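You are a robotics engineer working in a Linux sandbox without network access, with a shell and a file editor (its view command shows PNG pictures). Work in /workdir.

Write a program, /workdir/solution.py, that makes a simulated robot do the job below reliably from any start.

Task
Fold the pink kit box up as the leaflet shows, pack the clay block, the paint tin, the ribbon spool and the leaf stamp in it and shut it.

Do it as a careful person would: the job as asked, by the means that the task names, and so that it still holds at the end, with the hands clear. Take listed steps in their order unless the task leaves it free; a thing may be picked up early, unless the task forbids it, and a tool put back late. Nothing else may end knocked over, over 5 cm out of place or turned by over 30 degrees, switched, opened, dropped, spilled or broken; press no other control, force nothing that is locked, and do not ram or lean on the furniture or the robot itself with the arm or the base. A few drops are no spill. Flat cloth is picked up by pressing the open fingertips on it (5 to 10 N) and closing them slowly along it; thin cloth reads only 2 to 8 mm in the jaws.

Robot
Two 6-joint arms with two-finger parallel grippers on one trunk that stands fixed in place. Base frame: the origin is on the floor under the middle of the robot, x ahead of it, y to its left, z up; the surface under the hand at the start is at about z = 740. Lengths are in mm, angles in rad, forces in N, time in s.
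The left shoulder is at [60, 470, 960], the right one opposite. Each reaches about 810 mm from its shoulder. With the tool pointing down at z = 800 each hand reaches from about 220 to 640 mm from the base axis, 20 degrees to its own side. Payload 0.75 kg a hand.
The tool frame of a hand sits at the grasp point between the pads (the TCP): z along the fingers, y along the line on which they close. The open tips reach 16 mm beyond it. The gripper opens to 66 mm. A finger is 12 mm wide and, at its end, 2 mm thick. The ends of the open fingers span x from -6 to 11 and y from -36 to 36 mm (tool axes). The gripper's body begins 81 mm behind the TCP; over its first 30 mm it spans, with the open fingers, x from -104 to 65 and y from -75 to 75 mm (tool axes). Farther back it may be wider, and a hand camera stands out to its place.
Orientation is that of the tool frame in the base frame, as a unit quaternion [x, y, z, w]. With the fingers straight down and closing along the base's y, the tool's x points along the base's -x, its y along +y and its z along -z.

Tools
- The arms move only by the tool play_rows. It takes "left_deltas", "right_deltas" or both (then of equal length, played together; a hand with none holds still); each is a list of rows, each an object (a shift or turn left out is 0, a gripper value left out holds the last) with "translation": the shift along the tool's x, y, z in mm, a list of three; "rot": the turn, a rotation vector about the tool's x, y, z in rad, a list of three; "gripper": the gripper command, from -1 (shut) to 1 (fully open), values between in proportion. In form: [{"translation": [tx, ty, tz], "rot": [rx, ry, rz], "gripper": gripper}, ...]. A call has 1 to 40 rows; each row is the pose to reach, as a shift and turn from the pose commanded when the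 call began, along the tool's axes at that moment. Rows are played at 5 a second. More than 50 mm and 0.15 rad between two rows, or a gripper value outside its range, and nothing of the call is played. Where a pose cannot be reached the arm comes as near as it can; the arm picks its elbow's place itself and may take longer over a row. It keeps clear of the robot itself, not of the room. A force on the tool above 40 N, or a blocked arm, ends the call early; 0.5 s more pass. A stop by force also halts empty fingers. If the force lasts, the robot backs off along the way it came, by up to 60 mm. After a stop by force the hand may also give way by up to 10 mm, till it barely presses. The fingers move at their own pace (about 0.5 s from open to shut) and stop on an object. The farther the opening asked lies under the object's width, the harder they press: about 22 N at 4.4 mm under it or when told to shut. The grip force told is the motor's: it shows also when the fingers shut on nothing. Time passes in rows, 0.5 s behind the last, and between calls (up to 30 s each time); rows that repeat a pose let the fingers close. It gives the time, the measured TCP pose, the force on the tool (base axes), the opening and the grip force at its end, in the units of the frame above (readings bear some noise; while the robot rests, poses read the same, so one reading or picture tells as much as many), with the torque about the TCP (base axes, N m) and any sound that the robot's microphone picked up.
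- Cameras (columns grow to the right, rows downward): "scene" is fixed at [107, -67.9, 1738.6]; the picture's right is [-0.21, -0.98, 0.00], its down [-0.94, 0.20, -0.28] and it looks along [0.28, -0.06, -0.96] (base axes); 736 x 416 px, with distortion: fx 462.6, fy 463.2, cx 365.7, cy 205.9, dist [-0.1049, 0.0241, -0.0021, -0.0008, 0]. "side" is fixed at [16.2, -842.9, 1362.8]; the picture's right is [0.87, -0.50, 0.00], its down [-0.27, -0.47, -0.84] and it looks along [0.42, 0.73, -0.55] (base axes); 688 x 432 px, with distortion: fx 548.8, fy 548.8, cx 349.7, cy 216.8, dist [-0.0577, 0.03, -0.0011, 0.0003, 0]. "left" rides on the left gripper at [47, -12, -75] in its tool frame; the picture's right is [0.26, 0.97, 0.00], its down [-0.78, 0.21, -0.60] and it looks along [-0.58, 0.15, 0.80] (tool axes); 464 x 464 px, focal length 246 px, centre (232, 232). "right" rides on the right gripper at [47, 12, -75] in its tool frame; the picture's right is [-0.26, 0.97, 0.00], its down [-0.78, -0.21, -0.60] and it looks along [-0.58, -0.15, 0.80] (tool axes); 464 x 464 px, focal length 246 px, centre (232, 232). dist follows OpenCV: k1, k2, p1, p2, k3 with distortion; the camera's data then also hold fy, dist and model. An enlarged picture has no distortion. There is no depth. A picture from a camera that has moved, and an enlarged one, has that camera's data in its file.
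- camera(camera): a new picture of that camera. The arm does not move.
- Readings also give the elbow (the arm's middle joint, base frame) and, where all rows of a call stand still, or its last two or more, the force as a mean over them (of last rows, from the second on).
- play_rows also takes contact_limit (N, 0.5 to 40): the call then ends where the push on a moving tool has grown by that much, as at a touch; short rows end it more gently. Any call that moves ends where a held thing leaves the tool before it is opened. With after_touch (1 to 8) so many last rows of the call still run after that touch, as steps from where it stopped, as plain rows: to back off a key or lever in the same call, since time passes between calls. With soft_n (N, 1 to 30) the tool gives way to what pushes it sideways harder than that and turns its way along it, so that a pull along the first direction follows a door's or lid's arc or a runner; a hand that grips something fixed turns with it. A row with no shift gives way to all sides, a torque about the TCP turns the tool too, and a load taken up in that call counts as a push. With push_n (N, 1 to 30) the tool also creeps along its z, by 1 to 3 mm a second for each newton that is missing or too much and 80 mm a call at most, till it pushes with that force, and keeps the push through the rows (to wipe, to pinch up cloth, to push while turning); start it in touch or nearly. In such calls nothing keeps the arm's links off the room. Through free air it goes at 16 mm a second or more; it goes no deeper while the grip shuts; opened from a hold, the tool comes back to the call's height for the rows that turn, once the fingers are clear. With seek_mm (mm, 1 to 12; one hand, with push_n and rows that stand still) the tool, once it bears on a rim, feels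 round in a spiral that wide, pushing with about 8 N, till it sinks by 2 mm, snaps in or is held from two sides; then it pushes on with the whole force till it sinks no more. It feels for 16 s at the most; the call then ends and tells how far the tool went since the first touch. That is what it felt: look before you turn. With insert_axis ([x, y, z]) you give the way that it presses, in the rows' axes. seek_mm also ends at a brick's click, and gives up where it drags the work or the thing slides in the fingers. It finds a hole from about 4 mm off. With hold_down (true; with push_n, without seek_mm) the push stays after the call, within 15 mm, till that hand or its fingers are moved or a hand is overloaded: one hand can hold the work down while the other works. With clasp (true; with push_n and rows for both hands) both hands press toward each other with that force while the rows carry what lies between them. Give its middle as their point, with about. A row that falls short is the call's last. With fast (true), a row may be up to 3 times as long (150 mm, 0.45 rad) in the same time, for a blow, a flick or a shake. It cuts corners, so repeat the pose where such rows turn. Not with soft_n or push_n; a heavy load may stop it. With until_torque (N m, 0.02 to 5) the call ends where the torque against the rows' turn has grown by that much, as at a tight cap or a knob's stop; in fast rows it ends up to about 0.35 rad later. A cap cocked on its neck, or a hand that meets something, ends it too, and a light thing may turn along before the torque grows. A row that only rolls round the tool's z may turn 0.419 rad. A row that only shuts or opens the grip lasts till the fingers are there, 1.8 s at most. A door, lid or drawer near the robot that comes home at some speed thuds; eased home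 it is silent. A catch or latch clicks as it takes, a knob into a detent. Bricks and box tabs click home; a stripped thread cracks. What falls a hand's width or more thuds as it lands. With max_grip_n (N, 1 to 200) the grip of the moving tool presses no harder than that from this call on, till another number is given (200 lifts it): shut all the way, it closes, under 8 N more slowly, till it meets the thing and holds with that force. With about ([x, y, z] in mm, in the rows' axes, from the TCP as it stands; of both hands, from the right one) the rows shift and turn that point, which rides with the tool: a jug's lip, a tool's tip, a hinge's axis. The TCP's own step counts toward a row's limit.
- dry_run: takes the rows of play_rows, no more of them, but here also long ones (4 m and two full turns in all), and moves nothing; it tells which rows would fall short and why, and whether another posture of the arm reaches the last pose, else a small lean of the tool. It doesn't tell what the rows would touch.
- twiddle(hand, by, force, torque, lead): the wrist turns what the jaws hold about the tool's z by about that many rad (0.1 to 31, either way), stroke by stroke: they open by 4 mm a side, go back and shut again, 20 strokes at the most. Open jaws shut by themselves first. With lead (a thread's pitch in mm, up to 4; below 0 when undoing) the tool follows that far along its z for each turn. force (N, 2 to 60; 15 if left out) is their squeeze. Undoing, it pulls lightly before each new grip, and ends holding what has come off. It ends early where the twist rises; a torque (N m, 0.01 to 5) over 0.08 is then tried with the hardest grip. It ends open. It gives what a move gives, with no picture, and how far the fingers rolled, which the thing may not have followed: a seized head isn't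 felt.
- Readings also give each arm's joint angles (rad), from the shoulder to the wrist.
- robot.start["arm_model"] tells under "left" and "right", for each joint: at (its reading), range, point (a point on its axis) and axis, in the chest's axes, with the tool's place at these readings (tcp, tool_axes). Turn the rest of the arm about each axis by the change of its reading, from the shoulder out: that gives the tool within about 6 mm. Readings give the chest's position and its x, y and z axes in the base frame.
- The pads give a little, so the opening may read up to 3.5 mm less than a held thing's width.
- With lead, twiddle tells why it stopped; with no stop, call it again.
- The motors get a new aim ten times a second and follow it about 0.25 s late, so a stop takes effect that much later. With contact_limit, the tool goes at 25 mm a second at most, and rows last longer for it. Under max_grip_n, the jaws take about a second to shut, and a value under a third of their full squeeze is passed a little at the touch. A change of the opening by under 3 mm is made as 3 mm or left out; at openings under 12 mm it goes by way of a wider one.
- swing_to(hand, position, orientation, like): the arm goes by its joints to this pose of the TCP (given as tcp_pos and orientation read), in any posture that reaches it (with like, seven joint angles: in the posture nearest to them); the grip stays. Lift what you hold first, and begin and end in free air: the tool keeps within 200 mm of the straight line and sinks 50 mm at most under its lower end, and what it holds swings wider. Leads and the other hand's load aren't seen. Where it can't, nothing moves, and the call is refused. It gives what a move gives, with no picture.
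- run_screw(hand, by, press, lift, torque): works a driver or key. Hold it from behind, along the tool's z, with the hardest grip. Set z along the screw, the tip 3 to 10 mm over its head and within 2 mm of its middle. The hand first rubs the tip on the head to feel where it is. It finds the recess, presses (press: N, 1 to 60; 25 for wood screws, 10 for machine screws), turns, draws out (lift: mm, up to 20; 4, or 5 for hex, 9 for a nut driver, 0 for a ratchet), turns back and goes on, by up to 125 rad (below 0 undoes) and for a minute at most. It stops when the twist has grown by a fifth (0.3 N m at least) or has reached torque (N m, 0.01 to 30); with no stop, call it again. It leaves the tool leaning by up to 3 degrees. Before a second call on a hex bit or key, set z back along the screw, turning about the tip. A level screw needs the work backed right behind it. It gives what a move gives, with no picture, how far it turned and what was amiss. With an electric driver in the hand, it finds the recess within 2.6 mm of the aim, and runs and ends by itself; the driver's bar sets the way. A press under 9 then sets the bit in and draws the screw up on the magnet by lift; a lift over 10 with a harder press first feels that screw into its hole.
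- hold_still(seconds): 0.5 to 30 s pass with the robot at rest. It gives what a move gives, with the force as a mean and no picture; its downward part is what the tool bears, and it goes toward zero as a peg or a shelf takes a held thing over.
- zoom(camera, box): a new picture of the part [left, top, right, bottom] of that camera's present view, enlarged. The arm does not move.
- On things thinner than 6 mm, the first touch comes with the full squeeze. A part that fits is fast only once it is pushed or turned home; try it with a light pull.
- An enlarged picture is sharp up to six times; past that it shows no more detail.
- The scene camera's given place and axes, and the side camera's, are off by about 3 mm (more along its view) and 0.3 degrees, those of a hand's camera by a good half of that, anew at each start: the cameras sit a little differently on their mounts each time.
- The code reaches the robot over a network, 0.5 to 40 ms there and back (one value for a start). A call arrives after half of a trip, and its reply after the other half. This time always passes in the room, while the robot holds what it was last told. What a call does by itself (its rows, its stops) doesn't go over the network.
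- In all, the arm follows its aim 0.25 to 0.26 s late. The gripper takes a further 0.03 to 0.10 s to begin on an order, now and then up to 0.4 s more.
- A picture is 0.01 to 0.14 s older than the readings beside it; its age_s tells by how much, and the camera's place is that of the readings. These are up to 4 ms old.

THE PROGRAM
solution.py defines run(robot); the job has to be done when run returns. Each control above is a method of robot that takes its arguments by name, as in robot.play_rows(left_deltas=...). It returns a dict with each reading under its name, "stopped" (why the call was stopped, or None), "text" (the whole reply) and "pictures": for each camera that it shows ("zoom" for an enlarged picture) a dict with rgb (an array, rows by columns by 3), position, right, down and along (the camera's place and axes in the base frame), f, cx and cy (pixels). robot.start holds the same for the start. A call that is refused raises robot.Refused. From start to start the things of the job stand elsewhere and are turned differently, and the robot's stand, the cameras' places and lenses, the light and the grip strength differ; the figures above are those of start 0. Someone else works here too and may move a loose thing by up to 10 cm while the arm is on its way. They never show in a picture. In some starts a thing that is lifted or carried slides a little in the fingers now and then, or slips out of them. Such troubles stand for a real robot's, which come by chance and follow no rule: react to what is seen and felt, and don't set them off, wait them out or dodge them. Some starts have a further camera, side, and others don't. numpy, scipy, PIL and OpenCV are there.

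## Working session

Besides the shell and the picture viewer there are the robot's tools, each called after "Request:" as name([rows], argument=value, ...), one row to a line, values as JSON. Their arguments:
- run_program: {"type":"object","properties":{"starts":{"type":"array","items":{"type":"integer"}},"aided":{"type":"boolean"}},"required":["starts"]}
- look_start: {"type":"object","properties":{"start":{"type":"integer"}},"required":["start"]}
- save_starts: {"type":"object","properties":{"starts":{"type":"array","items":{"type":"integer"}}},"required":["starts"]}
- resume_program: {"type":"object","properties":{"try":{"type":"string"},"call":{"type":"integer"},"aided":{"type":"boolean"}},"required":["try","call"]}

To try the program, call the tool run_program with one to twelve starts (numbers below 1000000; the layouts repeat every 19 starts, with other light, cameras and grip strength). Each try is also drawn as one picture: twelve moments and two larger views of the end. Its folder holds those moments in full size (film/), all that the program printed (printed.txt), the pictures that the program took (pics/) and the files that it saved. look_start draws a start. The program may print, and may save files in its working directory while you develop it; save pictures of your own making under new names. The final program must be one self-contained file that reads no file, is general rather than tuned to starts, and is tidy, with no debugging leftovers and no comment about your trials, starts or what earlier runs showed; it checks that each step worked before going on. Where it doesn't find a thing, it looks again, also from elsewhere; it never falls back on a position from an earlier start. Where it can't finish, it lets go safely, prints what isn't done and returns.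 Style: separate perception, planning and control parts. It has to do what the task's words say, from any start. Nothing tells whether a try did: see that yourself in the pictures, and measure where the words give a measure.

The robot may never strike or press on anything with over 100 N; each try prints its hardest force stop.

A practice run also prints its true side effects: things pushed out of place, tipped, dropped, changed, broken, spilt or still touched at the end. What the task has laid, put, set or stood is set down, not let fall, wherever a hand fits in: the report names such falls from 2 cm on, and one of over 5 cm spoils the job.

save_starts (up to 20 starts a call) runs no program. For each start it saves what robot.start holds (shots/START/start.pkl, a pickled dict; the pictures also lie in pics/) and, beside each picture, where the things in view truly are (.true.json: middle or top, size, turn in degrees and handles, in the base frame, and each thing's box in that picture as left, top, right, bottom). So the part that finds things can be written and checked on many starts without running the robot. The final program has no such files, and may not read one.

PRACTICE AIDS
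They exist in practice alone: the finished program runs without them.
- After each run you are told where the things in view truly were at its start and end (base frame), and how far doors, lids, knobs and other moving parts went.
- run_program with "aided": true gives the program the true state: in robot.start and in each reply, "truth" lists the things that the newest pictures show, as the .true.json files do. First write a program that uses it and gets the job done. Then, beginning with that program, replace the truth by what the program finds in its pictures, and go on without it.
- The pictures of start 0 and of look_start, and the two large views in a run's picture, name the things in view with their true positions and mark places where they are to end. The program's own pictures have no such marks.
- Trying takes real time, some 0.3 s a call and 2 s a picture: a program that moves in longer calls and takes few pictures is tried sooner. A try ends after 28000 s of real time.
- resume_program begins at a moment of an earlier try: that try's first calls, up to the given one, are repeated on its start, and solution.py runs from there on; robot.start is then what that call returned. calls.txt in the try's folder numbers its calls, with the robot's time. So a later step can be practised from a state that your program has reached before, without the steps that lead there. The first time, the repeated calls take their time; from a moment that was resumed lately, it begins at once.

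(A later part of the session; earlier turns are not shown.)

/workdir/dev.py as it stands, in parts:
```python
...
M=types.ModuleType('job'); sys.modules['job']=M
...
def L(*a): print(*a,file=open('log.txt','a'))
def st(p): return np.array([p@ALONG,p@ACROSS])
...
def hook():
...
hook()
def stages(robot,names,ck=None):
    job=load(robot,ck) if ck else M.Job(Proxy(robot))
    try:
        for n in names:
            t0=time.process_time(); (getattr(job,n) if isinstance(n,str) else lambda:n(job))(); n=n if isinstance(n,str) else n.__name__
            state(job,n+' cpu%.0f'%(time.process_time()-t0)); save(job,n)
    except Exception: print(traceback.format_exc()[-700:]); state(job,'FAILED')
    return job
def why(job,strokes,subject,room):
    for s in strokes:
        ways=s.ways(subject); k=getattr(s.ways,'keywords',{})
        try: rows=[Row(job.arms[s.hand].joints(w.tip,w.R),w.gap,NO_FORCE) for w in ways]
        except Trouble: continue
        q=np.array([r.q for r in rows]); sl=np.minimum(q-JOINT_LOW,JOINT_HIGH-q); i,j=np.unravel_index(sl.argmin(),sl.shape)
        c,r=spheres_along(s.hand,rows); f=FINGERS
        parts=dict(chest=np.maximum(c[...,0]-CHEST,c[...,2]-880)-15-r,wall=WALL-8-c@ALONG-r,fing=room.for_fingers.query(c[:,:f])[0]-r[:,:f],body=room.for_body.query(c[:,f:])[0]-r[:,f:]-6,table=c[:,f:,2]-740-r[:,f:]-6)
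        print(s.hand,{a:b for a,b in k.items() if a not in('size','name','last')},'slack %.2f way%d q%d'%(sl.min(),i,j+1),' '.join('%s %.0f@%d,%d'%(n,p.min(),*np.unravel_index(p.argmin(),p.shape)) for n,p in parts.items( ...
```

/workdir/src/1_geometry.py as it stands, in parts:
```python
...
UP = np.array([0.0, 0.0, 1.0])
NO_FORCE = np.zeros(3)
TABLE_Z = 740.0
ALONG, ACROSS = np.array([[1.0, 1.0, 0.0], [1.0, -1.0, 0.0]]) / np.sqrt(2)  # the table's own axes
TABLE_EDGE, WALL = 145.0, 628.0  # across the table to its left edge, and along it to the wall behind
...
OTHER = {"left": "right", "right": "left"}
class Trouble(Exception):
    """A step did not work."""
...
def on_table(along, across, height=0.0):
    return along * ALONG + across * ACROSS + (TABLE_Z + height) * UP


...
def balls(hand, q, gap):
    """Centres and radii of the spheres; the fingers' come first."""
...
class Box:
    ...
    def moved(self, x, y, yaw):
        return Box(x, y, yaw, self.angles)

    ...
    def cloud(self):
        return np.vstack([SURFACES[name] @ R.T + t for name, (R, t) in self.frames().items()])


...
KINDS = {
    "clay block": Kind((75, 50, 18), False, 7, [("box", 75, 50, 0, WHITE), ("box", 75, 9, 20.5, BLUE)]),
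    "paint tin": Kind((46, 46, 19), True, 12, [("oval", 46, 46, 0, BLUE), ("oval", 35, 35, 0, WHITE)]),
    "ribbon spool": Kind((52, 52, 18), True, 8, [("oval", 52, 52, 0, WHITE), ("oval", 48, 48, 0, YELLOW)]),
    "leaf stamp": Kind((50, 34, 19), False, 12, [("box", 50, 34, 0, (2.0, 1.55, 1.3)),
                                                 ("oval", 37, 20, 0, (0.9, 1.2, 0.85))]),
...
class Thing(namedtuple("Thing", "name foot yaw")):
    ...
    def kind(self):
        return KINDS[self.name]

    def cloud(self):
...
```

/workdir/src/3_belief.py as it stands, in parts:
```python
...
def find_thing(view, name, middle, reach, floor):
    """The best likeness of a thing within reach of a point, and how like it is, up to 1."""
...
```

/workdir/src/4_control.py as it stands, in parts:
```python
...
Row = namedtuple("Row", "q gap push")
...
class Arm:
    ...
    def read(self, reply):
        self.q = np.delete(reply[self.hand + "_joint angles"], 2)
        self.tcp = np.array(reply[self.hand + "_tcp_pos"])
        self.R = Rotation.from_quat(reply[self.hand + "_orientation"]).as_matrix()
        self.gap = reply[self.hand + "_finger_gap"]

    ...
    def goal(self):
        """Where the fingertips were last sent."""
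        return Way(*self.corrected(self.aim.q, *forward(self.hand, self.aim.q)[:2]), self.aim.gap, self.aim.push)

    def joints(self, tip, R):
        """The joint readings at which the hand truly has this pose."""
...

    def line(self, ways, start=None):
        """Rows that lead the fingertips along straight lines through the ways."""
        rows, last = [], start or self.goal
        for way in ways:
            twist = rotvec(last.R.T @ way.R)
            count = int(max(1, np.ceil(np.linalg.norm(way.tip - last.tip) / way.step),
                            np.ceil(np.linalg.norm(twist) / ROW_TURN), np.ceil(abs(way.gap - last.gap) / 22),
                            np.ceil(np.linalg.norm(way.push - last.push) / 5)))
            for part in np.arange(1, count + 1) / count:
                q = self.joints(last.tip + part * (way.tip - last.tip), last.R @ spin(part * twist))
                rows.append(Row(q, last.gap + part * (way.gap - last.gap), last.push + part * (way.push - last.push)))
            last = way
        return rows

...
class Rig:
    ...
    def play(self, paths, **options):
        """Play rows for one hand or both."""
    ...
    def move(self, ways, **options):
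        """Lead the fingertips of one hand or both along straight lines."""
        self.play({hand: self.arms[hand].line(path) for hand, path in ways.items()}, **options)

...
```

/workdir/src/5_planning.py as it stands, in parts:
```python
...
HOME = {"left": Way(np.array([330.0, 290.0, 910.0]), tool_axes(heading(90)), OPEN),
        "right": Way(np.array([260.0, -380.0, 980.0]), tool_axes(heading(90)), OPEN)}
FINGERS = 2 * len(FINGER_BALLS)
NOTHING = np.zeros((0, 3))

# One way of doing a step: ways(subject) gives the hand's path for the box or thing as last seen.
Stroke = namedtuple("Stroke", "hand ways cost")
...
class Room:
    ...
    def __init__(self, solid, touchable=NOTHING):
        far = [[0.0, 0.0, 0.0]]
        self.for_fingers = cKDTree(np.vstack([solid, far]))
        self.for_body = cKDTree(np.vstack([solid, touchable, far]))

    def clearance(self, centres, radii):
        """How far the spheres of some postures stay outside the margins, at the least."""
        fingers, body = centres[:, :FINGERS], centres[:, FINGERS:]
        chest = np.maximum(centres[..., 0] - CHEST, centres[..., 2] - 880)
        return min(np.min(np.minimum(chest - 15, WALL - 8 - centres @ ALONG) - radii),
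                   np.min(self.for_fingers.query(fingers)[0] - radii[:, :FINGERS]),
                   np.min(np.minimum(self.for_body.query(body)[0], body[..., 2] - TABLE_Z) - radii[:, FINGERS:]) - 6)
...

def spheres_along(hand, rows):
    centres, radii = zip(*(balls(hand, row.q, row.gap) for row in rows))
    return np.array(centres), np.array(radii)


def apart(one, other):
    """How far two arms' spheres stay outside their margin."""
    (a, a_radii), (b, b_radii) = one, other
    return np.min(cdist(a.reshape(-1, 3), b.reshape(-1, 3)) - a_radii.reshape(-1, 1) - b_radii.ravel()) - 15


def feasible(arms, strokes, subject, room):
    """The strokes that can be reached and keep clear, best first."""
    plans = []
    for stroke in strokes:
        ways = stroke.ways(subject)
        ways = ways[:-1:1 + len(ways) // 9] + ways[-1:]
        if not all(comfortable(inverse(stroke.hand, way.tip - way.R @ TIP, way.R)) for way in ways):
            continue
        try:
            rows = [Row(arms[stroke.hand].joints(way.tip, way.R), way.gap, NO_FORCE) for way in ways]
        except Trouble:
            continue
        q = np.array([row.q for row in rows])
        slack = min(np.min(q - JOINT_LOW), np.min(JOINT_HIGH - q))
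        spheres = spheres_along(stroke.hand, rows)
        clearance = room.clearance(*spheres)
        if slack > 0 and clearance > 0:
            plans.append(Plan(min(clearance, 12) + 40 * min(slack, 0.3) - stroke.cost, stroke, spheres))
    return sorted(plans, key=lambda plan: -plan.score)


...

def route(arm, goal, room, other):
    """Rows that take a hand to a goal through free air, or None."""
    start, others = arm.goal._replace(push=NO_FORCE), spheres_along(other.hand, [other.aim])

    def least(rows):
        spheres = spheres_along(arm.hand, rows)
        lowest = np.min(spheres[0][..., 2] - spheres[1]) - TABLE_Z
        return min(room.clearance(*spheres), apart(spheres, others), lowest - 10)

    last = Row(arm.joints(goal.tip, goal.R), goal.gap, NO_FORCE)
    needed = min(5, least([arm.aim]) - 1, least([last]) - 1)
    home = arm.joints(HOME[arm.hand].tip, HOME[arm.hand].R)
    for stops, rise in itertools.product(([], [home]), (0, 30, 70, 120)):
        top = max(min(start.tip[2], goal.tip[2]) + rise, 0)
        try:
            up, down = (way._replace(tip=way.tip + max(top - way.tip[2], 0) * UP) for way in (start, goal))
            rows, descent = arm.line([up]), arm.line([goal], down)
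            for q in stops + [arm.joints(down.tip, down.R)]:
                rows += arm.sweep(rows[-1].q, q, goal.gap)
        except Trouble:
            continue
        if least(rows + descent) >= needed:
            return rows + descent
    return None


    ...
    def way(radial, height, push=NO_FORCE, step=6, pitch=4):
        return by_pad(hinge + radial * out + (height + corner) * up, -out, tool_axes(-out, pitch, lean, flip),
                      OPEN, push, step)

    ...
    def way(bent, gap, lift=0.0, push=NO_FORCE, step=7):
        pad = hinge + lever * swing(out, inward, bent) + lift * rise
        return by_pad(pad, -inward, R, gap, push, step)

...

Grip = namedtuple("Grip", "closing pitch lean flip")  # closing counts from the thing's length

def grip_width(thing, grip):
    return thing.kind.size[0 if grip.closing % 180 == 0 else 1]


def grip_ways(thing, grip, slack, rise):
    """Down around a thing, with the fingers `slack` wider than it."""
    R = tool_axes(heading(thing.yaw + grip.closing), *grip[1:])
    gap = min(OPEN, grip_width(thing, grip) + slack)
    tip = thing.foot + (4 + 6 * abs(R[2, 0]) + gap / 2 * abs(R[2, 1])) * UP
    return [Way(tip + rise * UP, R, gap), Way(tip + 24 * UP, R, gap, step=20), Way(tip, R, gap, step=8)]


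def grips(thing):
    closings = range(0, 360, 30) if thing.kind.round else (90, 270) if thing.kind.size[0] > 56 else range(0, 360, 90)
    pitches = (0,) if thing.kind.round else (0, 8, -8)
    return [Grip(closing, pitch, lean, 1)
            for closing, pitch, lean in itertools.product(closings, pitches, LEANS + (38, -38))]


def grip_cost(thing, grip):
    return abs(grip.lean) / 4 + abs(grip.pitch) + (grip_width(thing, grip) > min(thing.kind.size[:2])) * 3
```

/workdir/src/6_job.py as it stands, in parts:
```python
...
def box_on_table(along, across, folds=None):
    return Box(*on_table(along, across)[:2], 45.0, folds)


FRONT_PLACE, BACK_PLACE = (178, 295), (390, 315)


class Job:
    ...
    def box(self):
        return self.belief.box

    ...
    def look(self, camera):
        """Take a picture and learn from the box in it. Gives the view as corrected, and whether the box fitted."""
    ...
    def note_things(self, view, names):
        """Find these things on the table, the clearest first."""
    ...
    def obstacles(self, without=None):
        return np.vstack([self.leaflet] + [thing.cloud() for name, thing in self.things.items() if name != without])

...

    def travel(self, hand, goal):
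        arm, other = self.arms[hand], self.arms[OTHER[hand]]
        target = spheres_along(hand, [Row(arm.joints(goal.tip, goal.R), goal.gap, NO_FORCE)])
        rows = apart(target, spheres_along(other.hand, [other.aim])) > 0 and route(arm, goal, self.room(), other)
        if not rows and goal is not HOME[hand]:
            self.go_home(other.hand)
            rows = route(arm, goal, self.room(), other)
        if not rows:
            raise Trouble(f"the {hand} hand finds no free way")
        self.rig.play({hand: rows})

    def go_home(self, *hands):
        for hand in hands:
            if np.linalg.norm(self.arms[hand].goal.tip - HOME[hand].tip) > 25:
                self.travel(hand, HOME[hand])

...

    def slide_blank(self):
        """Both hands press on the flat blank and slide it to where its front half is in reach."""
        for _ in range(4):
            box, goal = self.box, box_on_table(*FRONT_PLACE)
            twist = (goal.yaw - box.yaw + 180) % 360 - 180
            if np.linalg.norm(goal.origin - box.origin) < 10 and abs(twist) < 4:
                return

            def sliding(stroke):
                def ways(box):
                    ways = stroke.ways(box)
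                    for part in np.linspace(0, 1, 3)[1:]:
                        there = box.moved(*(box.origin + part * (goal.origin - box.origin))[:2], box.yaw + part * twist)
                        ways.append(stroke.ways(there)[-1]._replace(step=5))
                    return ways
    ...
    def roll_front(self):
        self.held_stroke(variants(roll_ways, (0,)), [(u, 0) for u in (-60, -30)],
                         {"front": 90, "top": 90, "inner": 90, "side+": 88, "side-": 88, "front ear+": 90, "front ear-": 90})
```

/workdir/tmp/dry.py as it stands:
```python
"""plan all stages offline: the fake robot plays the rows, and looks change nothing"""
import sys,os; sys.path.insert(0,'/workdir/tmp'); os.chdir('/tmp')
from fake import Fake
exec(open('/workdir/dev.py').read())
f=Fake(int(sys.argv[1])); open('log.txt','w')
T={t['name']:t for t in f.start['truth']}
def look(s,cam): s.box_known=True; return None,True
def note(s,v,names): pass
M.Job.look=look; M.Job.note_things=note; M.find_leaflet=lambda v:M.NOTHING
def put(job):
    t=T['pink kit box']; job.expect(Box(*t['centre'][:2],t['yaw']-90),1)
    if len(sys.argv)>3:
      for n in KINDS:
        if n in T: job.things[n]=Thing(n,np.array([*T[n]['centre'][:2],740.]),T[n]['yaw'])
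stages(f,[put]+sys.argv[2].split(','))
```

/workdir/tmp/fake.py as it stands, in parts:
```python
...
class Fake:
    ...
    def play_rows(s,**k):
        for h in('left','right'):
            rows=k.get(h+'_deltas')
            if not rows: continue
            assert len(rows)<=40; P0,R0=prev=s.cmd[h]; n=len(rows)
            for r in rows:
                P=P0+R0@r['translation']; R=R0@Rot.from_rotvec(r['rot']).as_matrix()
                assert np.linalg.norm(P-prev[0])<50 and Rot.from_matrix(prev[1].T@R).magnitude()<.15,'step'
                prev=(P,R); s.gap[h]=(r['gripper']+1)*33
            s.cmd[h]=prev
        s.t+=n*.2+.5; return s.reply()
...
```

```bash
cd /workdir && python3 - <<'E'
s=open('src/5_planning.py').read()
s=s.replace('''        self.for_body = cKDTree(np.vstack([solid, touchable, far]))
''','''        self.for_body = cKDTree(np.vstack([solid, touchable, far]))

    def headroom(self, tips):
        """How far a thing that is held at these points stays above what lies below it."""
        points = self.for_body.data
        below = np.where(cdist(tips[:, :2], points[:, :2]) < 42, points[:, 2], TABLE_Z)
        return np.min(tips[:, 2] - below.max(1)) - 14
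''')
s=s.replace('''def route(arm, goal, room, other):''','''def route(arm, goal, room, other, laden=False):''')
s=s.replace('''        return min(room.clearance(*spheres), apart(spheres, others), lowest - 10)
''','''        tips = spheres[0][:, [0, FINGERS // 2]].mean(1)
        return min(room.clearance(*spheres), apart(spheres, others), room.headroom(tips) if laden else lowest - 10)
''')
s=s.replace('''        spheres = spheres_along(arm.hand, rows)
        lowest =''','''        spheres = arm.spheres(rows)
        lowest =''')
s=s.replace("spheres_along(other.hand, [other.aim])","other.spheres([other.aim])")
s=s.replace("spheres = spheres_along(stroke.hand, rows)","spheres = arms[stroke.hand].spheres(rows)")
s=s.replace('''def spheres_along(hand, rows):
    centres, radii = zip(*(balls(hand, row.q, row.gap) for row in rows))
    return np.array(centres), np.array(radii)


''','')
s=s.replace("(0, 30, 70, 120)","(0, 15, 30, 50, 80, 120)")
s+='''

def best_transfer(arms, thing, targets, room):
    """A stroke that takes the thing, its grip, and the target where the same grip sets it down.

    targets are pairs of the thing as it is to lie and the cost of that.
    """
    def stroke(hand, grip, slack, cost):
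        return Stroke(hand, partial(grip_ways, grip=grip, slack=slack, rise=HOVER), cost)

    takes = feasible(arms, [stroke(hand, grip, TAKING_SLACK, grip_cost(thing, grip))
                            for hand in HANDS for grip in grips(thing)], thing, room)
    best, best_score = None, -np.inf
    for take in takes[:12]:
        grip = take.stroke.ways.keywords["grip"]
        for target, cost in sorted(targets, key=lambda pair: pair[1]):
            cost += abs((target.yaw - thing.yaw + 180) % 360 - 180) / 60
            if take.score + BEST_SCORE - cost > best_score + 1:
                for put in feasible(arms, [stroke(take.stroke.hand, grip, LEAVING_SLACK, cost)], target, room):
                    if take.score + put.score > best_score:
                        best, best_score = (take.stroke, grip, target), take.score + put.score
    if best is None:
        raise Trouble(f"no hand can take the {thing.name} to its place")
    return best


def parking_spots(thing, swept, others):
    """Places on the table that are clear of the points that the box will sweep, and of other things."""
    radius = np.hypot(*thing.kind.size[:2]) / 2 if not thing.kind.round else thing.kind.size[0] / 2
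    swept, others = cKDTree(swept[:, :2]), cKDTree(np.vstack([others, [[0, 0, 0]]])[:, :2])
    spots = []
    for along, across in itertools.product(np.arange(100, WALL - 60, 15), np.arange(TABLE_EDGE + radius, 640, 20)):
        foot = on_table(along, across)
        room = min(swept.query(foot[:2])[0] - SWEEP_MARGIN - 8, others.query(foot[:2])[0] - 22) - radius
        if room > 0:
            spots += [(thing._replace(foot=foot, yaw=thing.yaw + twist), np.linalg.norm(foot - thing.foot) / 25 - min(room, 15) / 5)
                      for twist in range(-90, 91, 30)]
    return spots
'''
s=s.replace('''Grip = namedtuple(''','''HOVER, TAKING_SLACK, LEAVING_SLACK, SWEEP_MARGIN = 72.0, 22.0, 9.0, 16.0
Grip = namedtuple(''')
s=s.replace('''NOTHING = np.zeros((0, 3))
''','''NOTHING = np.zeros((0, 3))
BEST_SCORE = 24
''')
open('src/5_planning.py','w').write(s)

s=open('src/4_control.py').read()
s=s.replace('''    def line(self, ways''','''    def spheres(self, rows):
        """Centres and radii of the spheres that hold the hand and forearm, for each row."""
        faults = self.belief.mean[self.belief.index[self.hand]]
        centres, radii = zip(*(balls(self.hand, row.q + faults[:6], row.gap) for row in rows))
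        return np.array(centres) + faults[8:11], np.array(radii)

    def line(self, ways''')
open('src/4_control.py','w').write(s)

s=open('src/6_job.py').read()
s=s.replace('''    def travel(self, hand, goal):
        arm, other = self.arms[hand], self.arms[OTHER[hand]]
        target = spheres_along(hand, [Row(arm.joints(goal.tip, goal.R), goal.gap, NO_FORCE)])
        rows = apart(target, spheres_along(other.hand, [other.aim])) > 0 and route(arm, goal, self.room(), other)
        if not rows and goal is not HOME[hand]:
            self.go_home(other.hand)
            rows = route(arm, goal, self.room(), other)
''','''    def travel(self, hand, goal, load=None):
        arm, other, room = self.arms[hand], self.arms[OTHER[hand]], self.room(without=load)
        target = arm.spheres([Row(arm.joints(goal.tip, goal.R), goal.gap, NO_FORCE)])
        rows = apart(target, other.spheres([other.aim])) > 0 and route(arm, goal, room, other, bool(load))
        if not rows and goal is not HOME[hand]:
            self.go_home(other.hand)
            rows = route(arm, goal, room, other, bool(load))
''')
s=s.replace('''    def slide_blank(self):''','''    def clear_the_way(self):
        """Set aside the things that lie where the box is going to be folded."""
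        start, front = self.box, box_on_table(*FRONT_PLACE)
        tray = box_on_table(*BACK_PLACE, TRAY)
        clouds = [tray.cloud(), tray.moved(front.x, front.y, front.yaw).cloud(), front.cloud() + 12 * ALONG]
        clouds += [between(start, front, part).cloud() for part in np.linspace(0, 1, 6)]
        swept = np.vstack(clouds)
        for _ in range(8):
            gaps = {name: cdist(thing.cloud()[:, :2], swept[:, :2]).min() for name, thing in self.things.items()}
            in_the_way = [name for name, gap in gaps.items() if gap < SWEEP_MARGIN]
            if not in_the_way:
                return
            name = min(in_the_way, key=lambda name: self.things[name].foot @ ACROSS)
            self.transfer(name, lambda thing: parking_spots(thing, swept, self.obstacles(without=name)))
            self.go_home(*HANDS)
            self.note_things(self.look("scene")[0], KINDS)
        raise Trouble("the things would not be got out of the way")

    def transfer(self, name, targets):
        """Take a thing and set it down on one of targets(thing). Says whether the hand got it there."""
        thing = self.things[name]
        take, grip, target = best_transfer(self.arms, thing, targets(thing), self.room(without=name))
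        hand, arm = take.hand, self.arms[take.hand]
        self.travel(hand, take.ways(thing)[0])
        seen, likeness = find_thing(self.look(hand)[0], name, thing.foot, 25, thing.foot[2])
        twist = 0 if thing.kind.round else (seen.yaw - thing.yaw + 90) % 180 - 90
        if likeness < 0.6 or abs(twist) > 12 or np.linalg.norm(seen.foot - thing.foot) > 18:
            return False
        self.things[name] = thing = seen._replace(yaw=thing.yaw + twist)
        ways = take.ways(thing)
        self.rig.move({hand: ways})
        self.rig.play({hand: [arm.aim._replace(gap=0)] * 4}, max_grip_n=thing.kind.grip)
        if abs(arm.gap - grip_width(thing, grip)) > 6:
            self.rig.move({hand: [ways[-1], ways[0]]})
            return False
        rise = 48 if target.foot[2] == TABLE_Z else HOVER
        down = grip_ways(target, grip, LEAVING_SLACK, rise)
        self.rig.move({hand: [ways[-1]._replace(tip=ways[-1].tip + 48 * UP, gap=0, step=15)]})
        self.travel(hand, down[0]._replace(gap=0), load=name)
        self.rig.move({hand: [way._replace(gap=0) for way in down[1:]] + [down[-1]._replace(gap=0, push=-2 * UP)]})
        self.rig.play({hand: [arm.aim._replace(gap=down[-1].gap)] * 3})
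        self.things[name] = target
        self.rig.move({hand: [down[1]._replace(step=10), grip_ways(target, grip, LEAVING_SLACK, HOVER)[0]]}, max_grip_n=200)
        return True

    def slide_blank(self):''')
s=s.replace('''FRONT_PLACE, BACK_PLACE = (178, 295), (390, 315)
''','''def between(box, goal, part):
    twist = (goal.yaw - box.yaw + 180) % 360 - 180
    return box.moved(*(box.origin + part * (goal.origin - box.origin))[:2], box.yaw + part * twist)


FRONT_PLACE, BACK_PLACE = (178, 295), (390, 315)
TRAY = {"side+": 88, "side-": 88, "front ear+": 90, "front ear-": 90, "front": 90, "top": 90, "inner": 90}
''')
s=s.replace('''                        there = box.moved(*(box.origin + part * (goal.origin - box.origin))[:2], box.yaw + part * twist)
                        ways.append(stroke.ways(there)[-1]._replace(step=5))''','''                        ways.append(stroke.ways(between(box, goal, part))[-1])''')
s=s.replace('''                         {"front": 90, "top": 90, "inner": 90, "side+": 88, "side-": 88, "front ear+": 90, "front ear-": 90})''','''                         TRAY)''')
open('src/6_job.py','w').write(s)
s=open('dev.py').read()
s=s.replace("spheres_along(s.hand,rows)","job.arms[s.hand].spheres(rows)")
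s=s.replace('''hook()
def stages''','''    bt=M.best_transfer
    def t(arms,thing,targets,room):
        r=bt(arms,thing,targets,room); print('  transfer',thing.name,st(thing.foot),'->',st(r[2].foot),r[0].hand,tuple(r[1]),'%.0f'%(r[2].yaw-thing.yaw)); return r
    M.best_transfer=t
    ft=M.find_thing
    def f(v,name,*a):
        r=ft(v,name,*a); L('thing',name,st(r[0].foot),r[0].yaw,'%.2f'%r[1]); return r
    M.find_thing=f
hook()
def stages''')
open('dev.py','w').write(s)
s=open('tmp/dry.py').read()
s=s.replace("stages(f,","M.find_thing=lambda v,n,*a:(J[0].things[n],1); J=[]\nstages(f,").replace("def put(job):","def put(job):\n    J.append(job)")
open('tmp/dry.py','w').write(s)
s=open('tmp/fake.py').read()
s=s.replace("s.gap[h]=(r['gripper']+1)*33","s.gap[h]=(r['gripper']+1)*33 if 'max_grip_n' not in k else 48")
open('tmp/fake.py','w').write(s)
E
sed -i 's/if abs(arm.gap - grip_width(thing, grip)) > 6:/if abs(arm.gap - grip_width(thing, grip)) > GAP_SLACK:/; s/^FRONT_PLACE, BACK/GAP_SLACK = 6\nFRONT_PLACE, BACK/' src/6_job.py; sed -i 's/^M.Job.look=look;/M.GAP_SLACK=99; M.Job.look=look;/' tmp/dry.py
for i in $(seq 0 18); do echo "== $i"; python3 tmp/dry.py $i survey,clear_the_way 1 | grep -v "^put\|^survey" | grep "transfer\|Trouble\|cpu" | cut -c1-110; done
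```

```text
== 0
  transfer clay block [369.8 235.5] -> [550.  190.1] left (90, 0, 0, 1) -30
  transfer paint tin [411.5 328.1] -> [535. 288.] left (180, 0, -20, 1) 0
clear_the_way cpu1 #22 t=38 box [107.5 326.7] 35.0 err [0. 0. 0.] 
== 1
  transfer clay block [393.9 224.2] -> [550.  190.1] left (90, 0, 0, 1) -30
  transfer paint tin [362.  359.2] -> [550. 308.] left (150, 0, -30, 1) 30
clear_the_way cpu1 #22 t=40 box [142.8 277.2] 59.0 err [0. 0. 0.] 
== 2
  transfer clay block [398.8 289.9] -> [550.  190.1] left (90, 0, -20, 1) 60
  transfer paint tin [350.  400.9] -> [250. 508.] right (300, 0, -30, 1) -60
clear_the_way cpu1 #22 t=40 box [123.7 272.2] 50.0 err [0. 0. 0.] 
== 3
  transfer clay block [357.8 251.7] -> [550.  190.1] left (90, 0, 0, 1) -60
  transfer paint tin [430.6 314.7] -> [550. 308.] left (240, 0, -30, 1) 0
  transfer leaf stamp [381.8 401.6] -> [295.  575.2] right (270, 0, -30, 1) 0
  transfer ribbon spool [285.  468.8] -> [295. 491.] right (60, 0, 20, 1) 0
clear_the_way cpu2 #40 t=79 box [ 99.  295.6] 64.0 err [0. 0. 0.] 
== 4
  transfer clay block [439.1 290.6] -> [550.  190.1] left (90, 0, -20, 1) 60
  transfer paint tin [336.6 350.7] -> [205. 528.] right (270, 0, -30, 1) 30
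  transfer ribbon spool [276.5 470.2] -> [295. 491.] right (60, 0, 20, 1) 0
clear_the_way cpu2 #31 t=63 box [ 92.6 307.6] 40.0 err [0. 0. 0.] 
== 5
  transfer clay block [425.  269.4] -> [550.  190.1] left (90, 0, -20, 1) 30
  transfer paint tin [428.5 353.6] -> [550. 308.] left (180, 0, -30, 1) 30
clear_the_way cpu1 #22 t=37 box [138.6 329.5] 50.0 err [0. 0. 0.] 
== 6
  transfer clay block [384.7 212.1] -> [550.  190.1] left (90, 0, 0, 1) -60
  transfer paint tin [403.1 314. ] -> [550. 288.] left (210, 0, -20, 1) 30
  transfer ribbon spool [144.2 470.9] -> [145. 511.] right (0, 0, 0, 1) 0
clear_the_way cpu1 #31 t=57 box [147.1 278.6] 35.0 err [0. 0. 0.] 
== 7
  transfer clay block [343.7 216.4] -> [550.  190.1] left (270, 0, 0, 1) 30
  transfer paint tin [356.4 370.5] -> [220. 508.] right (120, 0, 30, 1) -90
clear_the_way cpu1 #22 t=56 box [120.2 284.3] 28.0 err [0. 0. 0.] 
== 8
  transfer clay block [389.6 279.3] -> [565.  230.1] left (270, 0, 10, 1) 90
clear_the_way cpu1 #13 t=33 box [110.3 325.3] 25.0 err [0. 0. 0.] 
== 9
  transfer clay block [390.3 253.1] -> [550.  190.1] left (90, 0, 0, 1) -60
  transfer paint tin [419.3 396.7] -> [550. 308.] left (210, 0, -30, 1) 30
clear_the_way cpu1 #22 t=40 box [163.3 292. ] 49.0 err [0. 0. 0.] 
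== 10
  transfer clay block [379.  231.9] -> [550.  190.1] left (90, 0, 0, 1) -30
  transfer paint tin [406.6 350. ] -> [550. 308.] left (150, 0, -30, 1) 30
  transfer ribbon spool [235.5 509.8] -> [190. 591.] right (120, 0, 0, 1) 0
clear_the_way cpu1 #31 t=57 box [ 88.4 359.9] 34.0 err [0. 0. 0.] 
== 11
  transfer clay block [417.9 296.3] -> [550.  190.1] left (90, 0, -20, 1) 30
  transfer paint tin [301.2 299.8] -> [430. 168.] left (210, 0, -20, 1) -90
  transfer ribbon spool [235.5 509.8] -> [205. 571.] right (120, 0, 0, 1) 0
clear_the_way cpu2 #31 t=59 box [ 70.7 401.6] 65.0 err [0. 0. 0.] 
== 12
  transfer clay block [381.1 258.1] -> [550.  190.1] left (270, 0, 0, 1) 90
  transfer paint tin [443.4 379.7] -> [550. 308.] left (210, 0, -30, 1) 30
clear_the_way cpu1 #22 t=49 box [125.2 296.3] 48.0 err [0. 0. 0.] 
== 13
  transfer clay block [366.3 267.3] -> [550.  190.1] left (90, 0, -20, 1) 60
  transfer paint tin [396.7 367. ] -> [550. 308.] left (210, 0, -30, 1) 30
clear_the_way cpu1 #22 t=39 box [132.9 323.9] 26.0 err [0. 0. 0.] 
== 14
  transfer clay block [358.5 238.3] -> [550.  190.1] left (90, 0, 0, 1) -60
  transfer paint tin [410.8 398.1] -> [550. 308.] left (180, 0, -30, 1) 30
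clear_the_way cpu1 #22 t=40 box [144.2 329.5] 64.0 err [0. 0. 0.] 
== 15
  transfer clay block [382.5 258.1] -> [550.  190.1] left (90, 0, -20, 1) 30
  transfer paint tin [340.1 395.3] -> [295. 588.] right (240, 0, -30, 1) 0
clear_the_way cpu1 #22 t=38 box [ 84.9 336.6] 40.0 err [0. 0. 0.] 
== 16
  transfer paint tin [315.4 241.8] -> [415. 168.] left (330, 0, 0, 1) 0
  transfer clay block [401.6 287.1] -> [565.  270.1] left (270, 0, 20, 1) 60
  transfer leaf stamp [376.9 413.7] -> [250.  555.2] right (270, 0, -30, 1) -60
clear_the_way cpu1 #32 t=71 box [ 74.2 362.7] 41.0 err [0. 0. 0.] 
== 17
  transfer clay block [352.8 242.5] -> [550.  190.1] left (90, 0, 0, 1) -60
  transfer paint tin [415.8 377.6] -> [565. 288.] left (0, 0, 38, 1) 60
  transfer leaf stamp [348.6 457.5] -> [205.  535.2] right (90, 0, 30, 1) -90
clear_the_way cpu2 #32 t=80 box [123. 338.] 52.0 err [0. 0. 0.] 
== 18
  transfer clay block [380.4 205.1] -> [550.  190.1] left (90, 0, 0, 1) -60
  transfer paint tin [425.7 335.2] -> [550. 288.] left (150, 0, -30, 1) 30
clear_the_way cpu1 #22 t=40 box [124.5 291.3] 37.0 err [0. 0. 0.] 
```

```bash
cd /workdir && sed -i 's/np.arange(TABLE_EDGE + radius, 640, 20)/np.arange(TABLE_EDGE + 45, 640, 20)/' src/5_planning.py && cat > solution.py <<'E'
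exec(open('/workdir/dev.py').read())
def run(robot):
    stages(robot,['survey','calibrate','clear_the_way','slide_blank','raise_sides','fold_front_ears','raise_front','roll_front'])
E
```

```text
(no output)
```

Request:
run_program(starts=[5,2], aided=true)

```text
start 5: the program ran to its end; ended at 154 s after 72 calls; force stops 0; side effects: kit box right back ear is still touched; picture: runs/021_start5/film.png
truly, at the start (base frame, mm): pink kit box middle [331.0, -135.0, 741.0], turned 140.0 degrees; clay block middle [491.0, 110.0, 749.0], turned -37.0 degrees; pink kit box inside top [330.0, -136.0, 743.0], turned 140.0 degrees; paint tin middle [553.0, 53.0, 749.0], turned -134.0 degrees; ribbon spool middle [524.0, -193.0, 749.0], turned -118.0 degrees; leaf stamp middle [597.0, -105.0, 749.0], turned -106.0 degrees; pink kit box right front ear middle [323.0, 27.0, 741.0], turned to -0.0 degrees (shut 90.0, open 0.0); pink kit box inner wall middle [441.0, -5.0, 741.0], turned to 0.0 degrees (shut 90.0, open 0.0); pink kit box wall top middle [423.0, -26.0, 741.0], turned to -0.0 degrees (shut 90.0, open 0.0); pink kit box front wall middle [406.0, -46.0, 741.0], turned to -0.0 degrees (shut 90.0, open 0.0); pink kit box right side middle [246.0, -63.0, 741.0], turned to 0.0 degrees (shut 90.0, open 0.0); leaflet middle [489.0, -474.0, 873.0], turned -128.0 degrees; pink kit box left back ear middle [340.0, -294.0, 741.0], turned to 0.0 degrees (shut 90.0, open 0.0); pink kit box left side middle [415.0, -206.0, 741.0], turned to 0.0 degrees (shut 90.0, open 0.0); pink kit box left front ear middle [491.0, -117.0, 741.0], turned to -0.0 degrees (shut 90.0, open 0.0); pink kit box back wall middle [256.0, -223.0, 741.0], turned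 to -0.0 degrees (shut 90.0, open 0.0)
truly, at the end (base frame, mm): pink kit box middle [347.0, -103.0, 741.0], turned 139.0 degrees; clay block middle [522.0, 254.0, 749.0], turned -95.0 degrees; pink kit box inside top [346.0, -105.0, 743.0], turned 139.0 degrees; paint tin middle [593.0, 183.0, 749.0], turned -103.0 degrees; ribbon spool middle [524.0, -193.0, 749.0], turned -118.0 degrees; leaf stamp middle [597.0, -105.0, 749.0], turned -106.0 degrees; pink kit box right side middle [271.0, -37.0, 761.0], turned to 53.4 degrees (shut 90.0, open 0.0); pink kit box left side middle [430.0, -176.0, 745.0], turned to 8.0 degrees (shut 90.0, open 0.0); pink kit box right front ear middle [348.0, 51.0, 761.0], turned to 0.1 degrees (shut 90.0, open 0.0); pink kit box left front ear middle [507.0, -87.0, 745.0], turned to -0.0 degrees (shut 90.0, open 0.0); pink kit box front wall middle [423.0, -16.0, 742.0], turned to 0.9 degrees (shut 90.0, open 0.0); pink kit box wall top middle [441.0, 5.0, 742.0], turned to 0.3 degrees (shut 90.0, open 0.0); pink kit box left back ear middle [355.0, -263.0, 745.0], turned to 0.1 degrees (shut 90.0, open 0.0); pink kit box inner wall middle [458.0, 25.0, 743.0], turned to -0.0 degrees (shut 90.0, open 0.0); pink kit box right back ear middle [195.0, -125.0, 761.0], turned to 0.1 degrees (shut 90.0, open 0.0); pink kit box back wall middle [271.0, -191.0, 742.0], turned to 0.0 degrees (shut 90.0, open 0.0)
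truly, parts that move: pink kit box right front ear turns from 90 (shut) to 0 (open) degrees: -0 at the start, -0 to 0.1 on the way, 0.1 at the end; pink kit box inner wall turns from 90 (shut) to 0 (open) degrees: 0 at the start, 0 to 0 on the way, -0 at the end; pink kit box wall top turns from 90 (shut) to 0 (open) degrees: -0 at the start, -0 to 0.4 on the way, 0.3 at the end; pink kit box front wall turns from 90 (shut) to 0 (open) degrees: -0 at the start, -0.1 to 0.9 on the way, 0.9 at the end; pink kit box right side turns from 90 (shut) to 0 (open) degrees: 0 at the start, 0 to 53.5 on the way, 53.4 at the end; pink kit box left back ear turns from 90 (shut) to 0 (open) degrees: 0 at the start, 0 to 0.2 on the way, 0.1 at the end; pink kit box left side turns from 90 (shut) to 0 (open) degrees: 0 at the start, 0 to 8 on the way, 8 at the end; pink kit box left front ear turns from 90 (shut) to 0 (open) degrees: -0 at the start, -0 to 0.1 on the way, -0 at the end
survey cpu3 #5 t=6 box [139.9 319.9] 49.5 err [-5.8  7.7 -0.5] 
calibrate cpu2 #23 t=43 box [140.7 324.6] 49.4 err [-2.   4.9 -0.6] 
  transfer clay block [425.4 259.8] -> [550. 190.] left (90, 0, 0, 1) -60
  transfer paint tin [431.7 349.6] -> [550. 290.] left (60, 0, -30, 1) 30
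clear_the_way cpu7 #45 t=84 box [141.  325.8] 49.4 err [-1.   4.3 -0.6] 
slide_blank cpu2 #54 t=112 box [173.1 303.6] 47.2 err [-0.9  3.8  0.2] 
raise_sides cpu3 #72 t=154 box [175.2 315.1] 48.9 err [-0.3  4.1 -0.1] side+=54 side-=31
Traceback (most recent call last):
  File "<string>", line 59, in stages
  File "ALL", line 1342, in fold_front_ears
  File "ALL", line 1319, in held_stroke
  File "<string>", line 44, in b
  File "ALL", line 889, in best_pair
job.Trouble: the two hands find no room for this step

FAILED #72 t=154 box [175.2 315.1] 48.9 err [-0.3  4.1 -0.1] side+=54 side-=31

start 2: the program ran to its end; ended at 182 s after 82 calls; force stops 0; side effects: none; picture: runs/021_start2/film.png
truly, at the start (base frame, mm): pink kit box middle [280.0, -105.0, 741.0], turned 140.0 degrees; clay block middle [487.0, 77.0, 749.0], turned -51.0 degrees; pink kit box inside top [279.0, -106.0, 743.0], turned 140.0 degrees; paint tin middle [531.0, -36.0, 749.0], turned -168.0 degrees; ribbon spool middle [426.0, -257.0, 749.0], turned -105.0 degrees; leaf stamp middle [599.0, -121.0, 749.0], turned -129.0 degrees; leaflet middle [469.0, -500.0, 873.0], turned -143.0 degrees; pink kit box left side middle [364.0, -176.0, 741.0], turned to 0.0 degrees (shut 90.0, open 0.0); pink kit box left back ear middle [290.0, -264.0, 741.0], turned to 0.0 degrees (shut 90.0, open 0.0); pink kit box left front ear middle [440.0, -87.0, 741.0], turned to -0.0 degrees (shut 90.0, open 0.0); pink kit box right front ear middle [271.0, 56.0, 741.0], turned to -0.0 degrees (shut 90.0, open 0.0); pink kit box left lid wing middle [209.0, -345.0, 741.0], turned to 0.0 degrees (shut 90.0, open 0.0); pink kit box front wall middle [354.0, -16.0, 741.0], turned to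 -0.0 degrees (shut 90.0, open 0.0); pink kit box wall top middle [372.0, 4.0, 741.0], turned to -0.0 degrees (shut 90.0, open 0.0); pink kit box inner wall middle [390.0, 25.0, 741.0], turned to 0.0 degrees (shut 90.0, open 0.0); pink kit box right side middle [195.0, -33.0, 741.0], turned to 0.0 degrees (shut 90.0, open 0.0)
truly, at the end (base frame, mm): pink kit box middle [347.0, -96.0, 741.0], turned 141.0 degrees; clay block middle [525.0, 258.0, 749.0], turned 9.0 degrees; pink kit box inside top [346.0, -97.0, 743.0], turned 141.0 degrees; paint tin middle [515.0, -175.0, 749.0], turned 102.0 degrees; ribbon spool middle [426.0, -257.0, 749.0], turned -105.0 degrees; leaf stamp middle [599.0, -121.0, 749.0], turned -129.0 degrees; pink kit box right side middle [269.0, -32.0, 761.0], turned to 54.5 degrees (shut 90.0, open 0.0); pink kit box left side middle [432.0, -166.0, 745.0], turned to 8.7 degrees (shut 90.0, open 0.0); pink kit box right front ear middle [343.0, 59.0, 761.0], turned to 0.1 degrees (shut 90.0, open 0.0); pink kit box left front ear middle [506.0, -74.0, 745.0], turned to 0.3 degrees (shut 90.0, open 0.0); pink kit box front wall middle [420.0, -6.0, 742.0], turned to 0.8 degrees (shut 90.0, open 0.0); pink kit box wall top middle [437.0, 15.0, 742.0], turned to 0.3 degrees (shut 90.0, open 0.0); pink kit box left back ear middle [359.0, -255.0, 745.0], turned to 0.5 degrees (shut 90.0, open 0.0); pink kit box inner wall middle [454.0, 36.0, 743.0], turned to -0.0 degrees (shut 90.0, open 0.0); pink kit box right back ear middle [196.0, -121.0, 761.0], turned to -0.6 degrees (shut 90.0, open 0.0); pink kit box back wall middle [274.0, -185.0, 741.0], turned to -0.0 degrees (shut 90.0, open 0.0)
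truly, parts that move: pink kit box left side turns from 90 (shut) to 0 (open) degrees: 0 at the start, 0 to 8.7 on the way, 8.7 at the end; pink kit box left back ear turns from 90 (shut) to 0 (open) degrees: 0 at the start, 0 to 0.6 on the way, 0.5 at the end; pink kit box left front ear turns from 90 (shut) to 0 (open) degrees: -0 at the start, -0 to 0.4 on the way, 0.3 at the end; pink kit box right front ear turns from 90 (shut) to 0 (open) degrees: -0 at the start, -0 to 0.1 on the way, 0.1 at the end; pink kit box left lid wing turns from 90 (shut) to 0 (open) degrees: 0 at the start, 0 to 0 on the way, 0 at the end; pink kit box front wall turns from 90 (shut) to 0 (open) degrees: -0 at the start, -0.1 to 1 on the way, 0.8 at the end; pink kit box wall top turns from 90 (shut) to 0 (open) degrees: -0 at the start, -0 to 0.3 on the way, 0.3 at the end; pink kit box inner wall turns from 90 (shut) to 0 (open) degrees: 0 at the start, 0 to 0 on the way, -0 at the end
survey cpu3 #5 t=6 box [117.  265.5] 49.5 err [-9.5 -0.  -0.5] 
calibrate cpu2 #23 t=44 box [118.6 269.8] 49.5 err [-5.3 -1.9 -0.5] 
  transfer clay block [391.4 283.8] -> [550. 190.] left (90, 0, -20, 1) 60
  transfer paint tin [345.5 399.1] -> [235. 490.] right (330, 0, 30, 1) -90
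clear_the_way cpu7 #46 t=96 box [119.4 270.3] 49.4 err [-4.4 -1.7 -0.6] 
  poor fit left 117 0.28
slide_blank cpu5 #64 t=140 box [172.7 298.7] 48.1 err [-3.7 -2.1  0.1] 
raise_sides cpu3 #82 t=182 box [173.7 311. ] 50.4 err [-4.2 -1.1 -0.6] side+=55 side-=34
Traceback (most recent call last):
  File "<string>", line 59, in stages
  File "ALL", line 1342, in fold_front_ears
  File "ALL", line 1319, in held_stroke
  File "<string>", line 44, in b
  File "ALL", line 889, in best_pair
job.Trouble: the two hands find no room for this step

FAILED #82 t=182 box [173.7 311. ] 50.4 err [-4.2 -1.1 -0.6] side+=55 side-=34
```

```bash
cd /workdir && tail -n +28 runs/021_start5/log.txt | cut -c1-200 | tail -52
```

```text
thing clay block [548.4 187.7] 264 0.89
thing paint tin [431.7 349.6] 0 0.92
thing ribbon spool [236.6 503.7] 0 0.90
thing leaf stamp [349.7 493.8] 254 0.88
#35 left n=11 tip [431.6 349.5] z79.5 miss [-0.2 -0.1  0.5] gap 66.0
look left 142 0.97 [-0.9 -0.2 -0.2] [-0.   0.1 -0.1] [-0.1  0.1  0. ]
thing paint tin [431.  351.7] 0 0.88
#37 left n=7 tip [430.2 352.1] z7.5 miss [-0.3 -0.8  0.5] gap 66.0
#38 left n=4 tip [429.7 354.7] z8.0 miss [ 1.1 -3.   1. ] gap 45.2
#39 left n=4 tip [427.5 348.9] z51.7 miss [-4.5 -0.5 -3.3] gap 45.2
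#40 left n=7 tip [551.1 288.6] z52.2 miss [-0.2  1.8 -2.8] gap 45.2
#41 left n=6 tip [552.9 289.8] z7.1 miss [1.9 2.2 0.1] gap 45.2
#42 left n=3 tip [551.8 287.4] z2.9 miss [-0.6  3.  -4.1] gap 55.2
#43 left n=5 tip [552.3 289.8] z76.6 miss [ 1.5  1.8 -2.4] gap 55.2
#44 left n=10 tip [439.4  27.9] z168.9 miss [ 0.5  1.  -1.1] gap 66.0
look scene 486 0.97 [ 0.1 -0.  -0.3] [-0. -0. -0.] [-0.  0.  0.]
thing clay block [547.7 187. ] 266 0.90
thing paint tin [551.2 286.7] 0 0.93
thing ribbon spool [236.6 503.7] 0 0.90
thing leaf stamp [349.7 493.8] 254 0.88
plans 115 195
pair ('left', None) ('right', None)
#46 left n=26 tip [255.2 257.3] z64.5 miss [-0.2 -1.  -0.3] gap 0.0
#47 right n=10 tip [120.5 429.2] z65.6 miss [2.3 0.3 0.8] gap 0.0
look left 533 0.74 [-0.4  0.6  0. ] [-0.  -0.1  0. ] [ 0.1 -0.1 -0. ]
#49 left n=7 tip [257.6 252.2] z2.0 miss [-2.3  4.4 -0.8] gap 0.0 right n=7 tip [116.1 425.8] z4.2 miss [-3.3 -0.3  1.3] gap 0.0
#50 left n=10 tip [293.6 232.7] z2.5 miss [-4.7 -1.5 -0.3] gap 0.0 right n=10 tip [145.3 402.3] z4.2 miss [ 3.3 -7.2  1.4] gap 0.0
#51 left n=7 tip [293.8 231.3] z65.3 miss [-0.9  1.2  0.8] gap 0.0 right n=7 tip [146.3 403.6] z65.9 miss [ 1.7 -0.2 -0.4] gap 0.0
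#52 left n=27 tip [438.6  27.6] z170.1 miss [-0.3  0.6  0.1] gap 66.0
#53 right n=11 tip [-86.3 453.5] z240.6 miss [-0.3 -1.7  0.6] gap 66.0
look scene 479 0.96 [ 0.   0.  -0.1] [ 0.  0. -0.] [ 2.6 -9.5  2.2]
plans 6 89
pair ('right', {'along': 0, 'lean': 0, 'flip': 1, 'name': 'side-', 'size': (48, 177, 38), 'last': 130}) ('left', {'spot': (0, 65), 'closing': 225, 'pitch': 40, 'lean': 0, 'flip': -1})
#55 left n=12 tip [170.6 238.7] z65.6 miss [ 0.  -0.   0.8] gap 0.0
#56 right n=11 tip [179.2 410.6] z69.1 miss [1.  1.6 0.8] gap 66.0
look right 644 0.98 [-0.3  0.1 -0.5] [-0.1  0.   0. ] [ 0.5 -0.3  0. ]
#58 left n=7 tip [171.5 237.1] z2.1 miss [-0.9  2.1 -0.7] gap 0.0
#60 right n=43 tip [177.1 387.7] z68.6 miss [0.3 0.5 0.3] gap 66.0
#61 left n=7 tip [170.3 235.2] z60.4 miss [-2.1  0.5 -3.6] gap 0.0
look right 608 0.87 [-0.   0.  -0.3] [-0.  0. -0.] [  0.4  -0.2   0.1 -32.5]
look scene 313 0.95 [ 0.1  0.  -0.1] [-0. -0.  0.] [-0.2 -0.  -0.  -0.7]
plans 14 197
pair ('left', {'along': -40, 'lean': -20, 'flip': -1, 'name': 'side+', 'size': (48, 177, 38), 'last': 130}) ('right', {'spot': (40, -65), 'closing': 0, 'pitch': 25, 'lean': 20, 'flip': 1})
#64 right n=15 tip [215.  367.5] z65.6 miss [-0.8 -0.5 -1.2] gap 0.0
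#65 left n=11 tip [209.3 194.9] z71.1 miss [0.1 0.6 0.8] gap 66.0
look left 636 0.96 [-0.2 -0.2 -0.8] [-0.1  0.1 -0.1] [ 0.4  0.6 -0.  -0.4]
#67 right n=7 tip [213.7 367.7] z6.1 miss [-1.9 -2.   1.4] gap 0.0
#69 left n=43 tip [212.5 219.6] z68.0 miss [ 1.8  0.9 -2.3] gap 66.0
#70 right n=7 tip [214.4 379.7] z66.7 miss [-0.5 -1.1 -1.5] gap 0.0
look left 523 0.83 [-0.4  0.5 -0.3] [-0.   0.1 -0. ] [  8.8  -6.5   1.7 -11.6   0.3]
look scene 294 0.97 [ 0.1  0.  -0.2] [0. 0. 0.] [-0.2 -0.2 -0.  -0.2 -0.5]
plans 0 0
```

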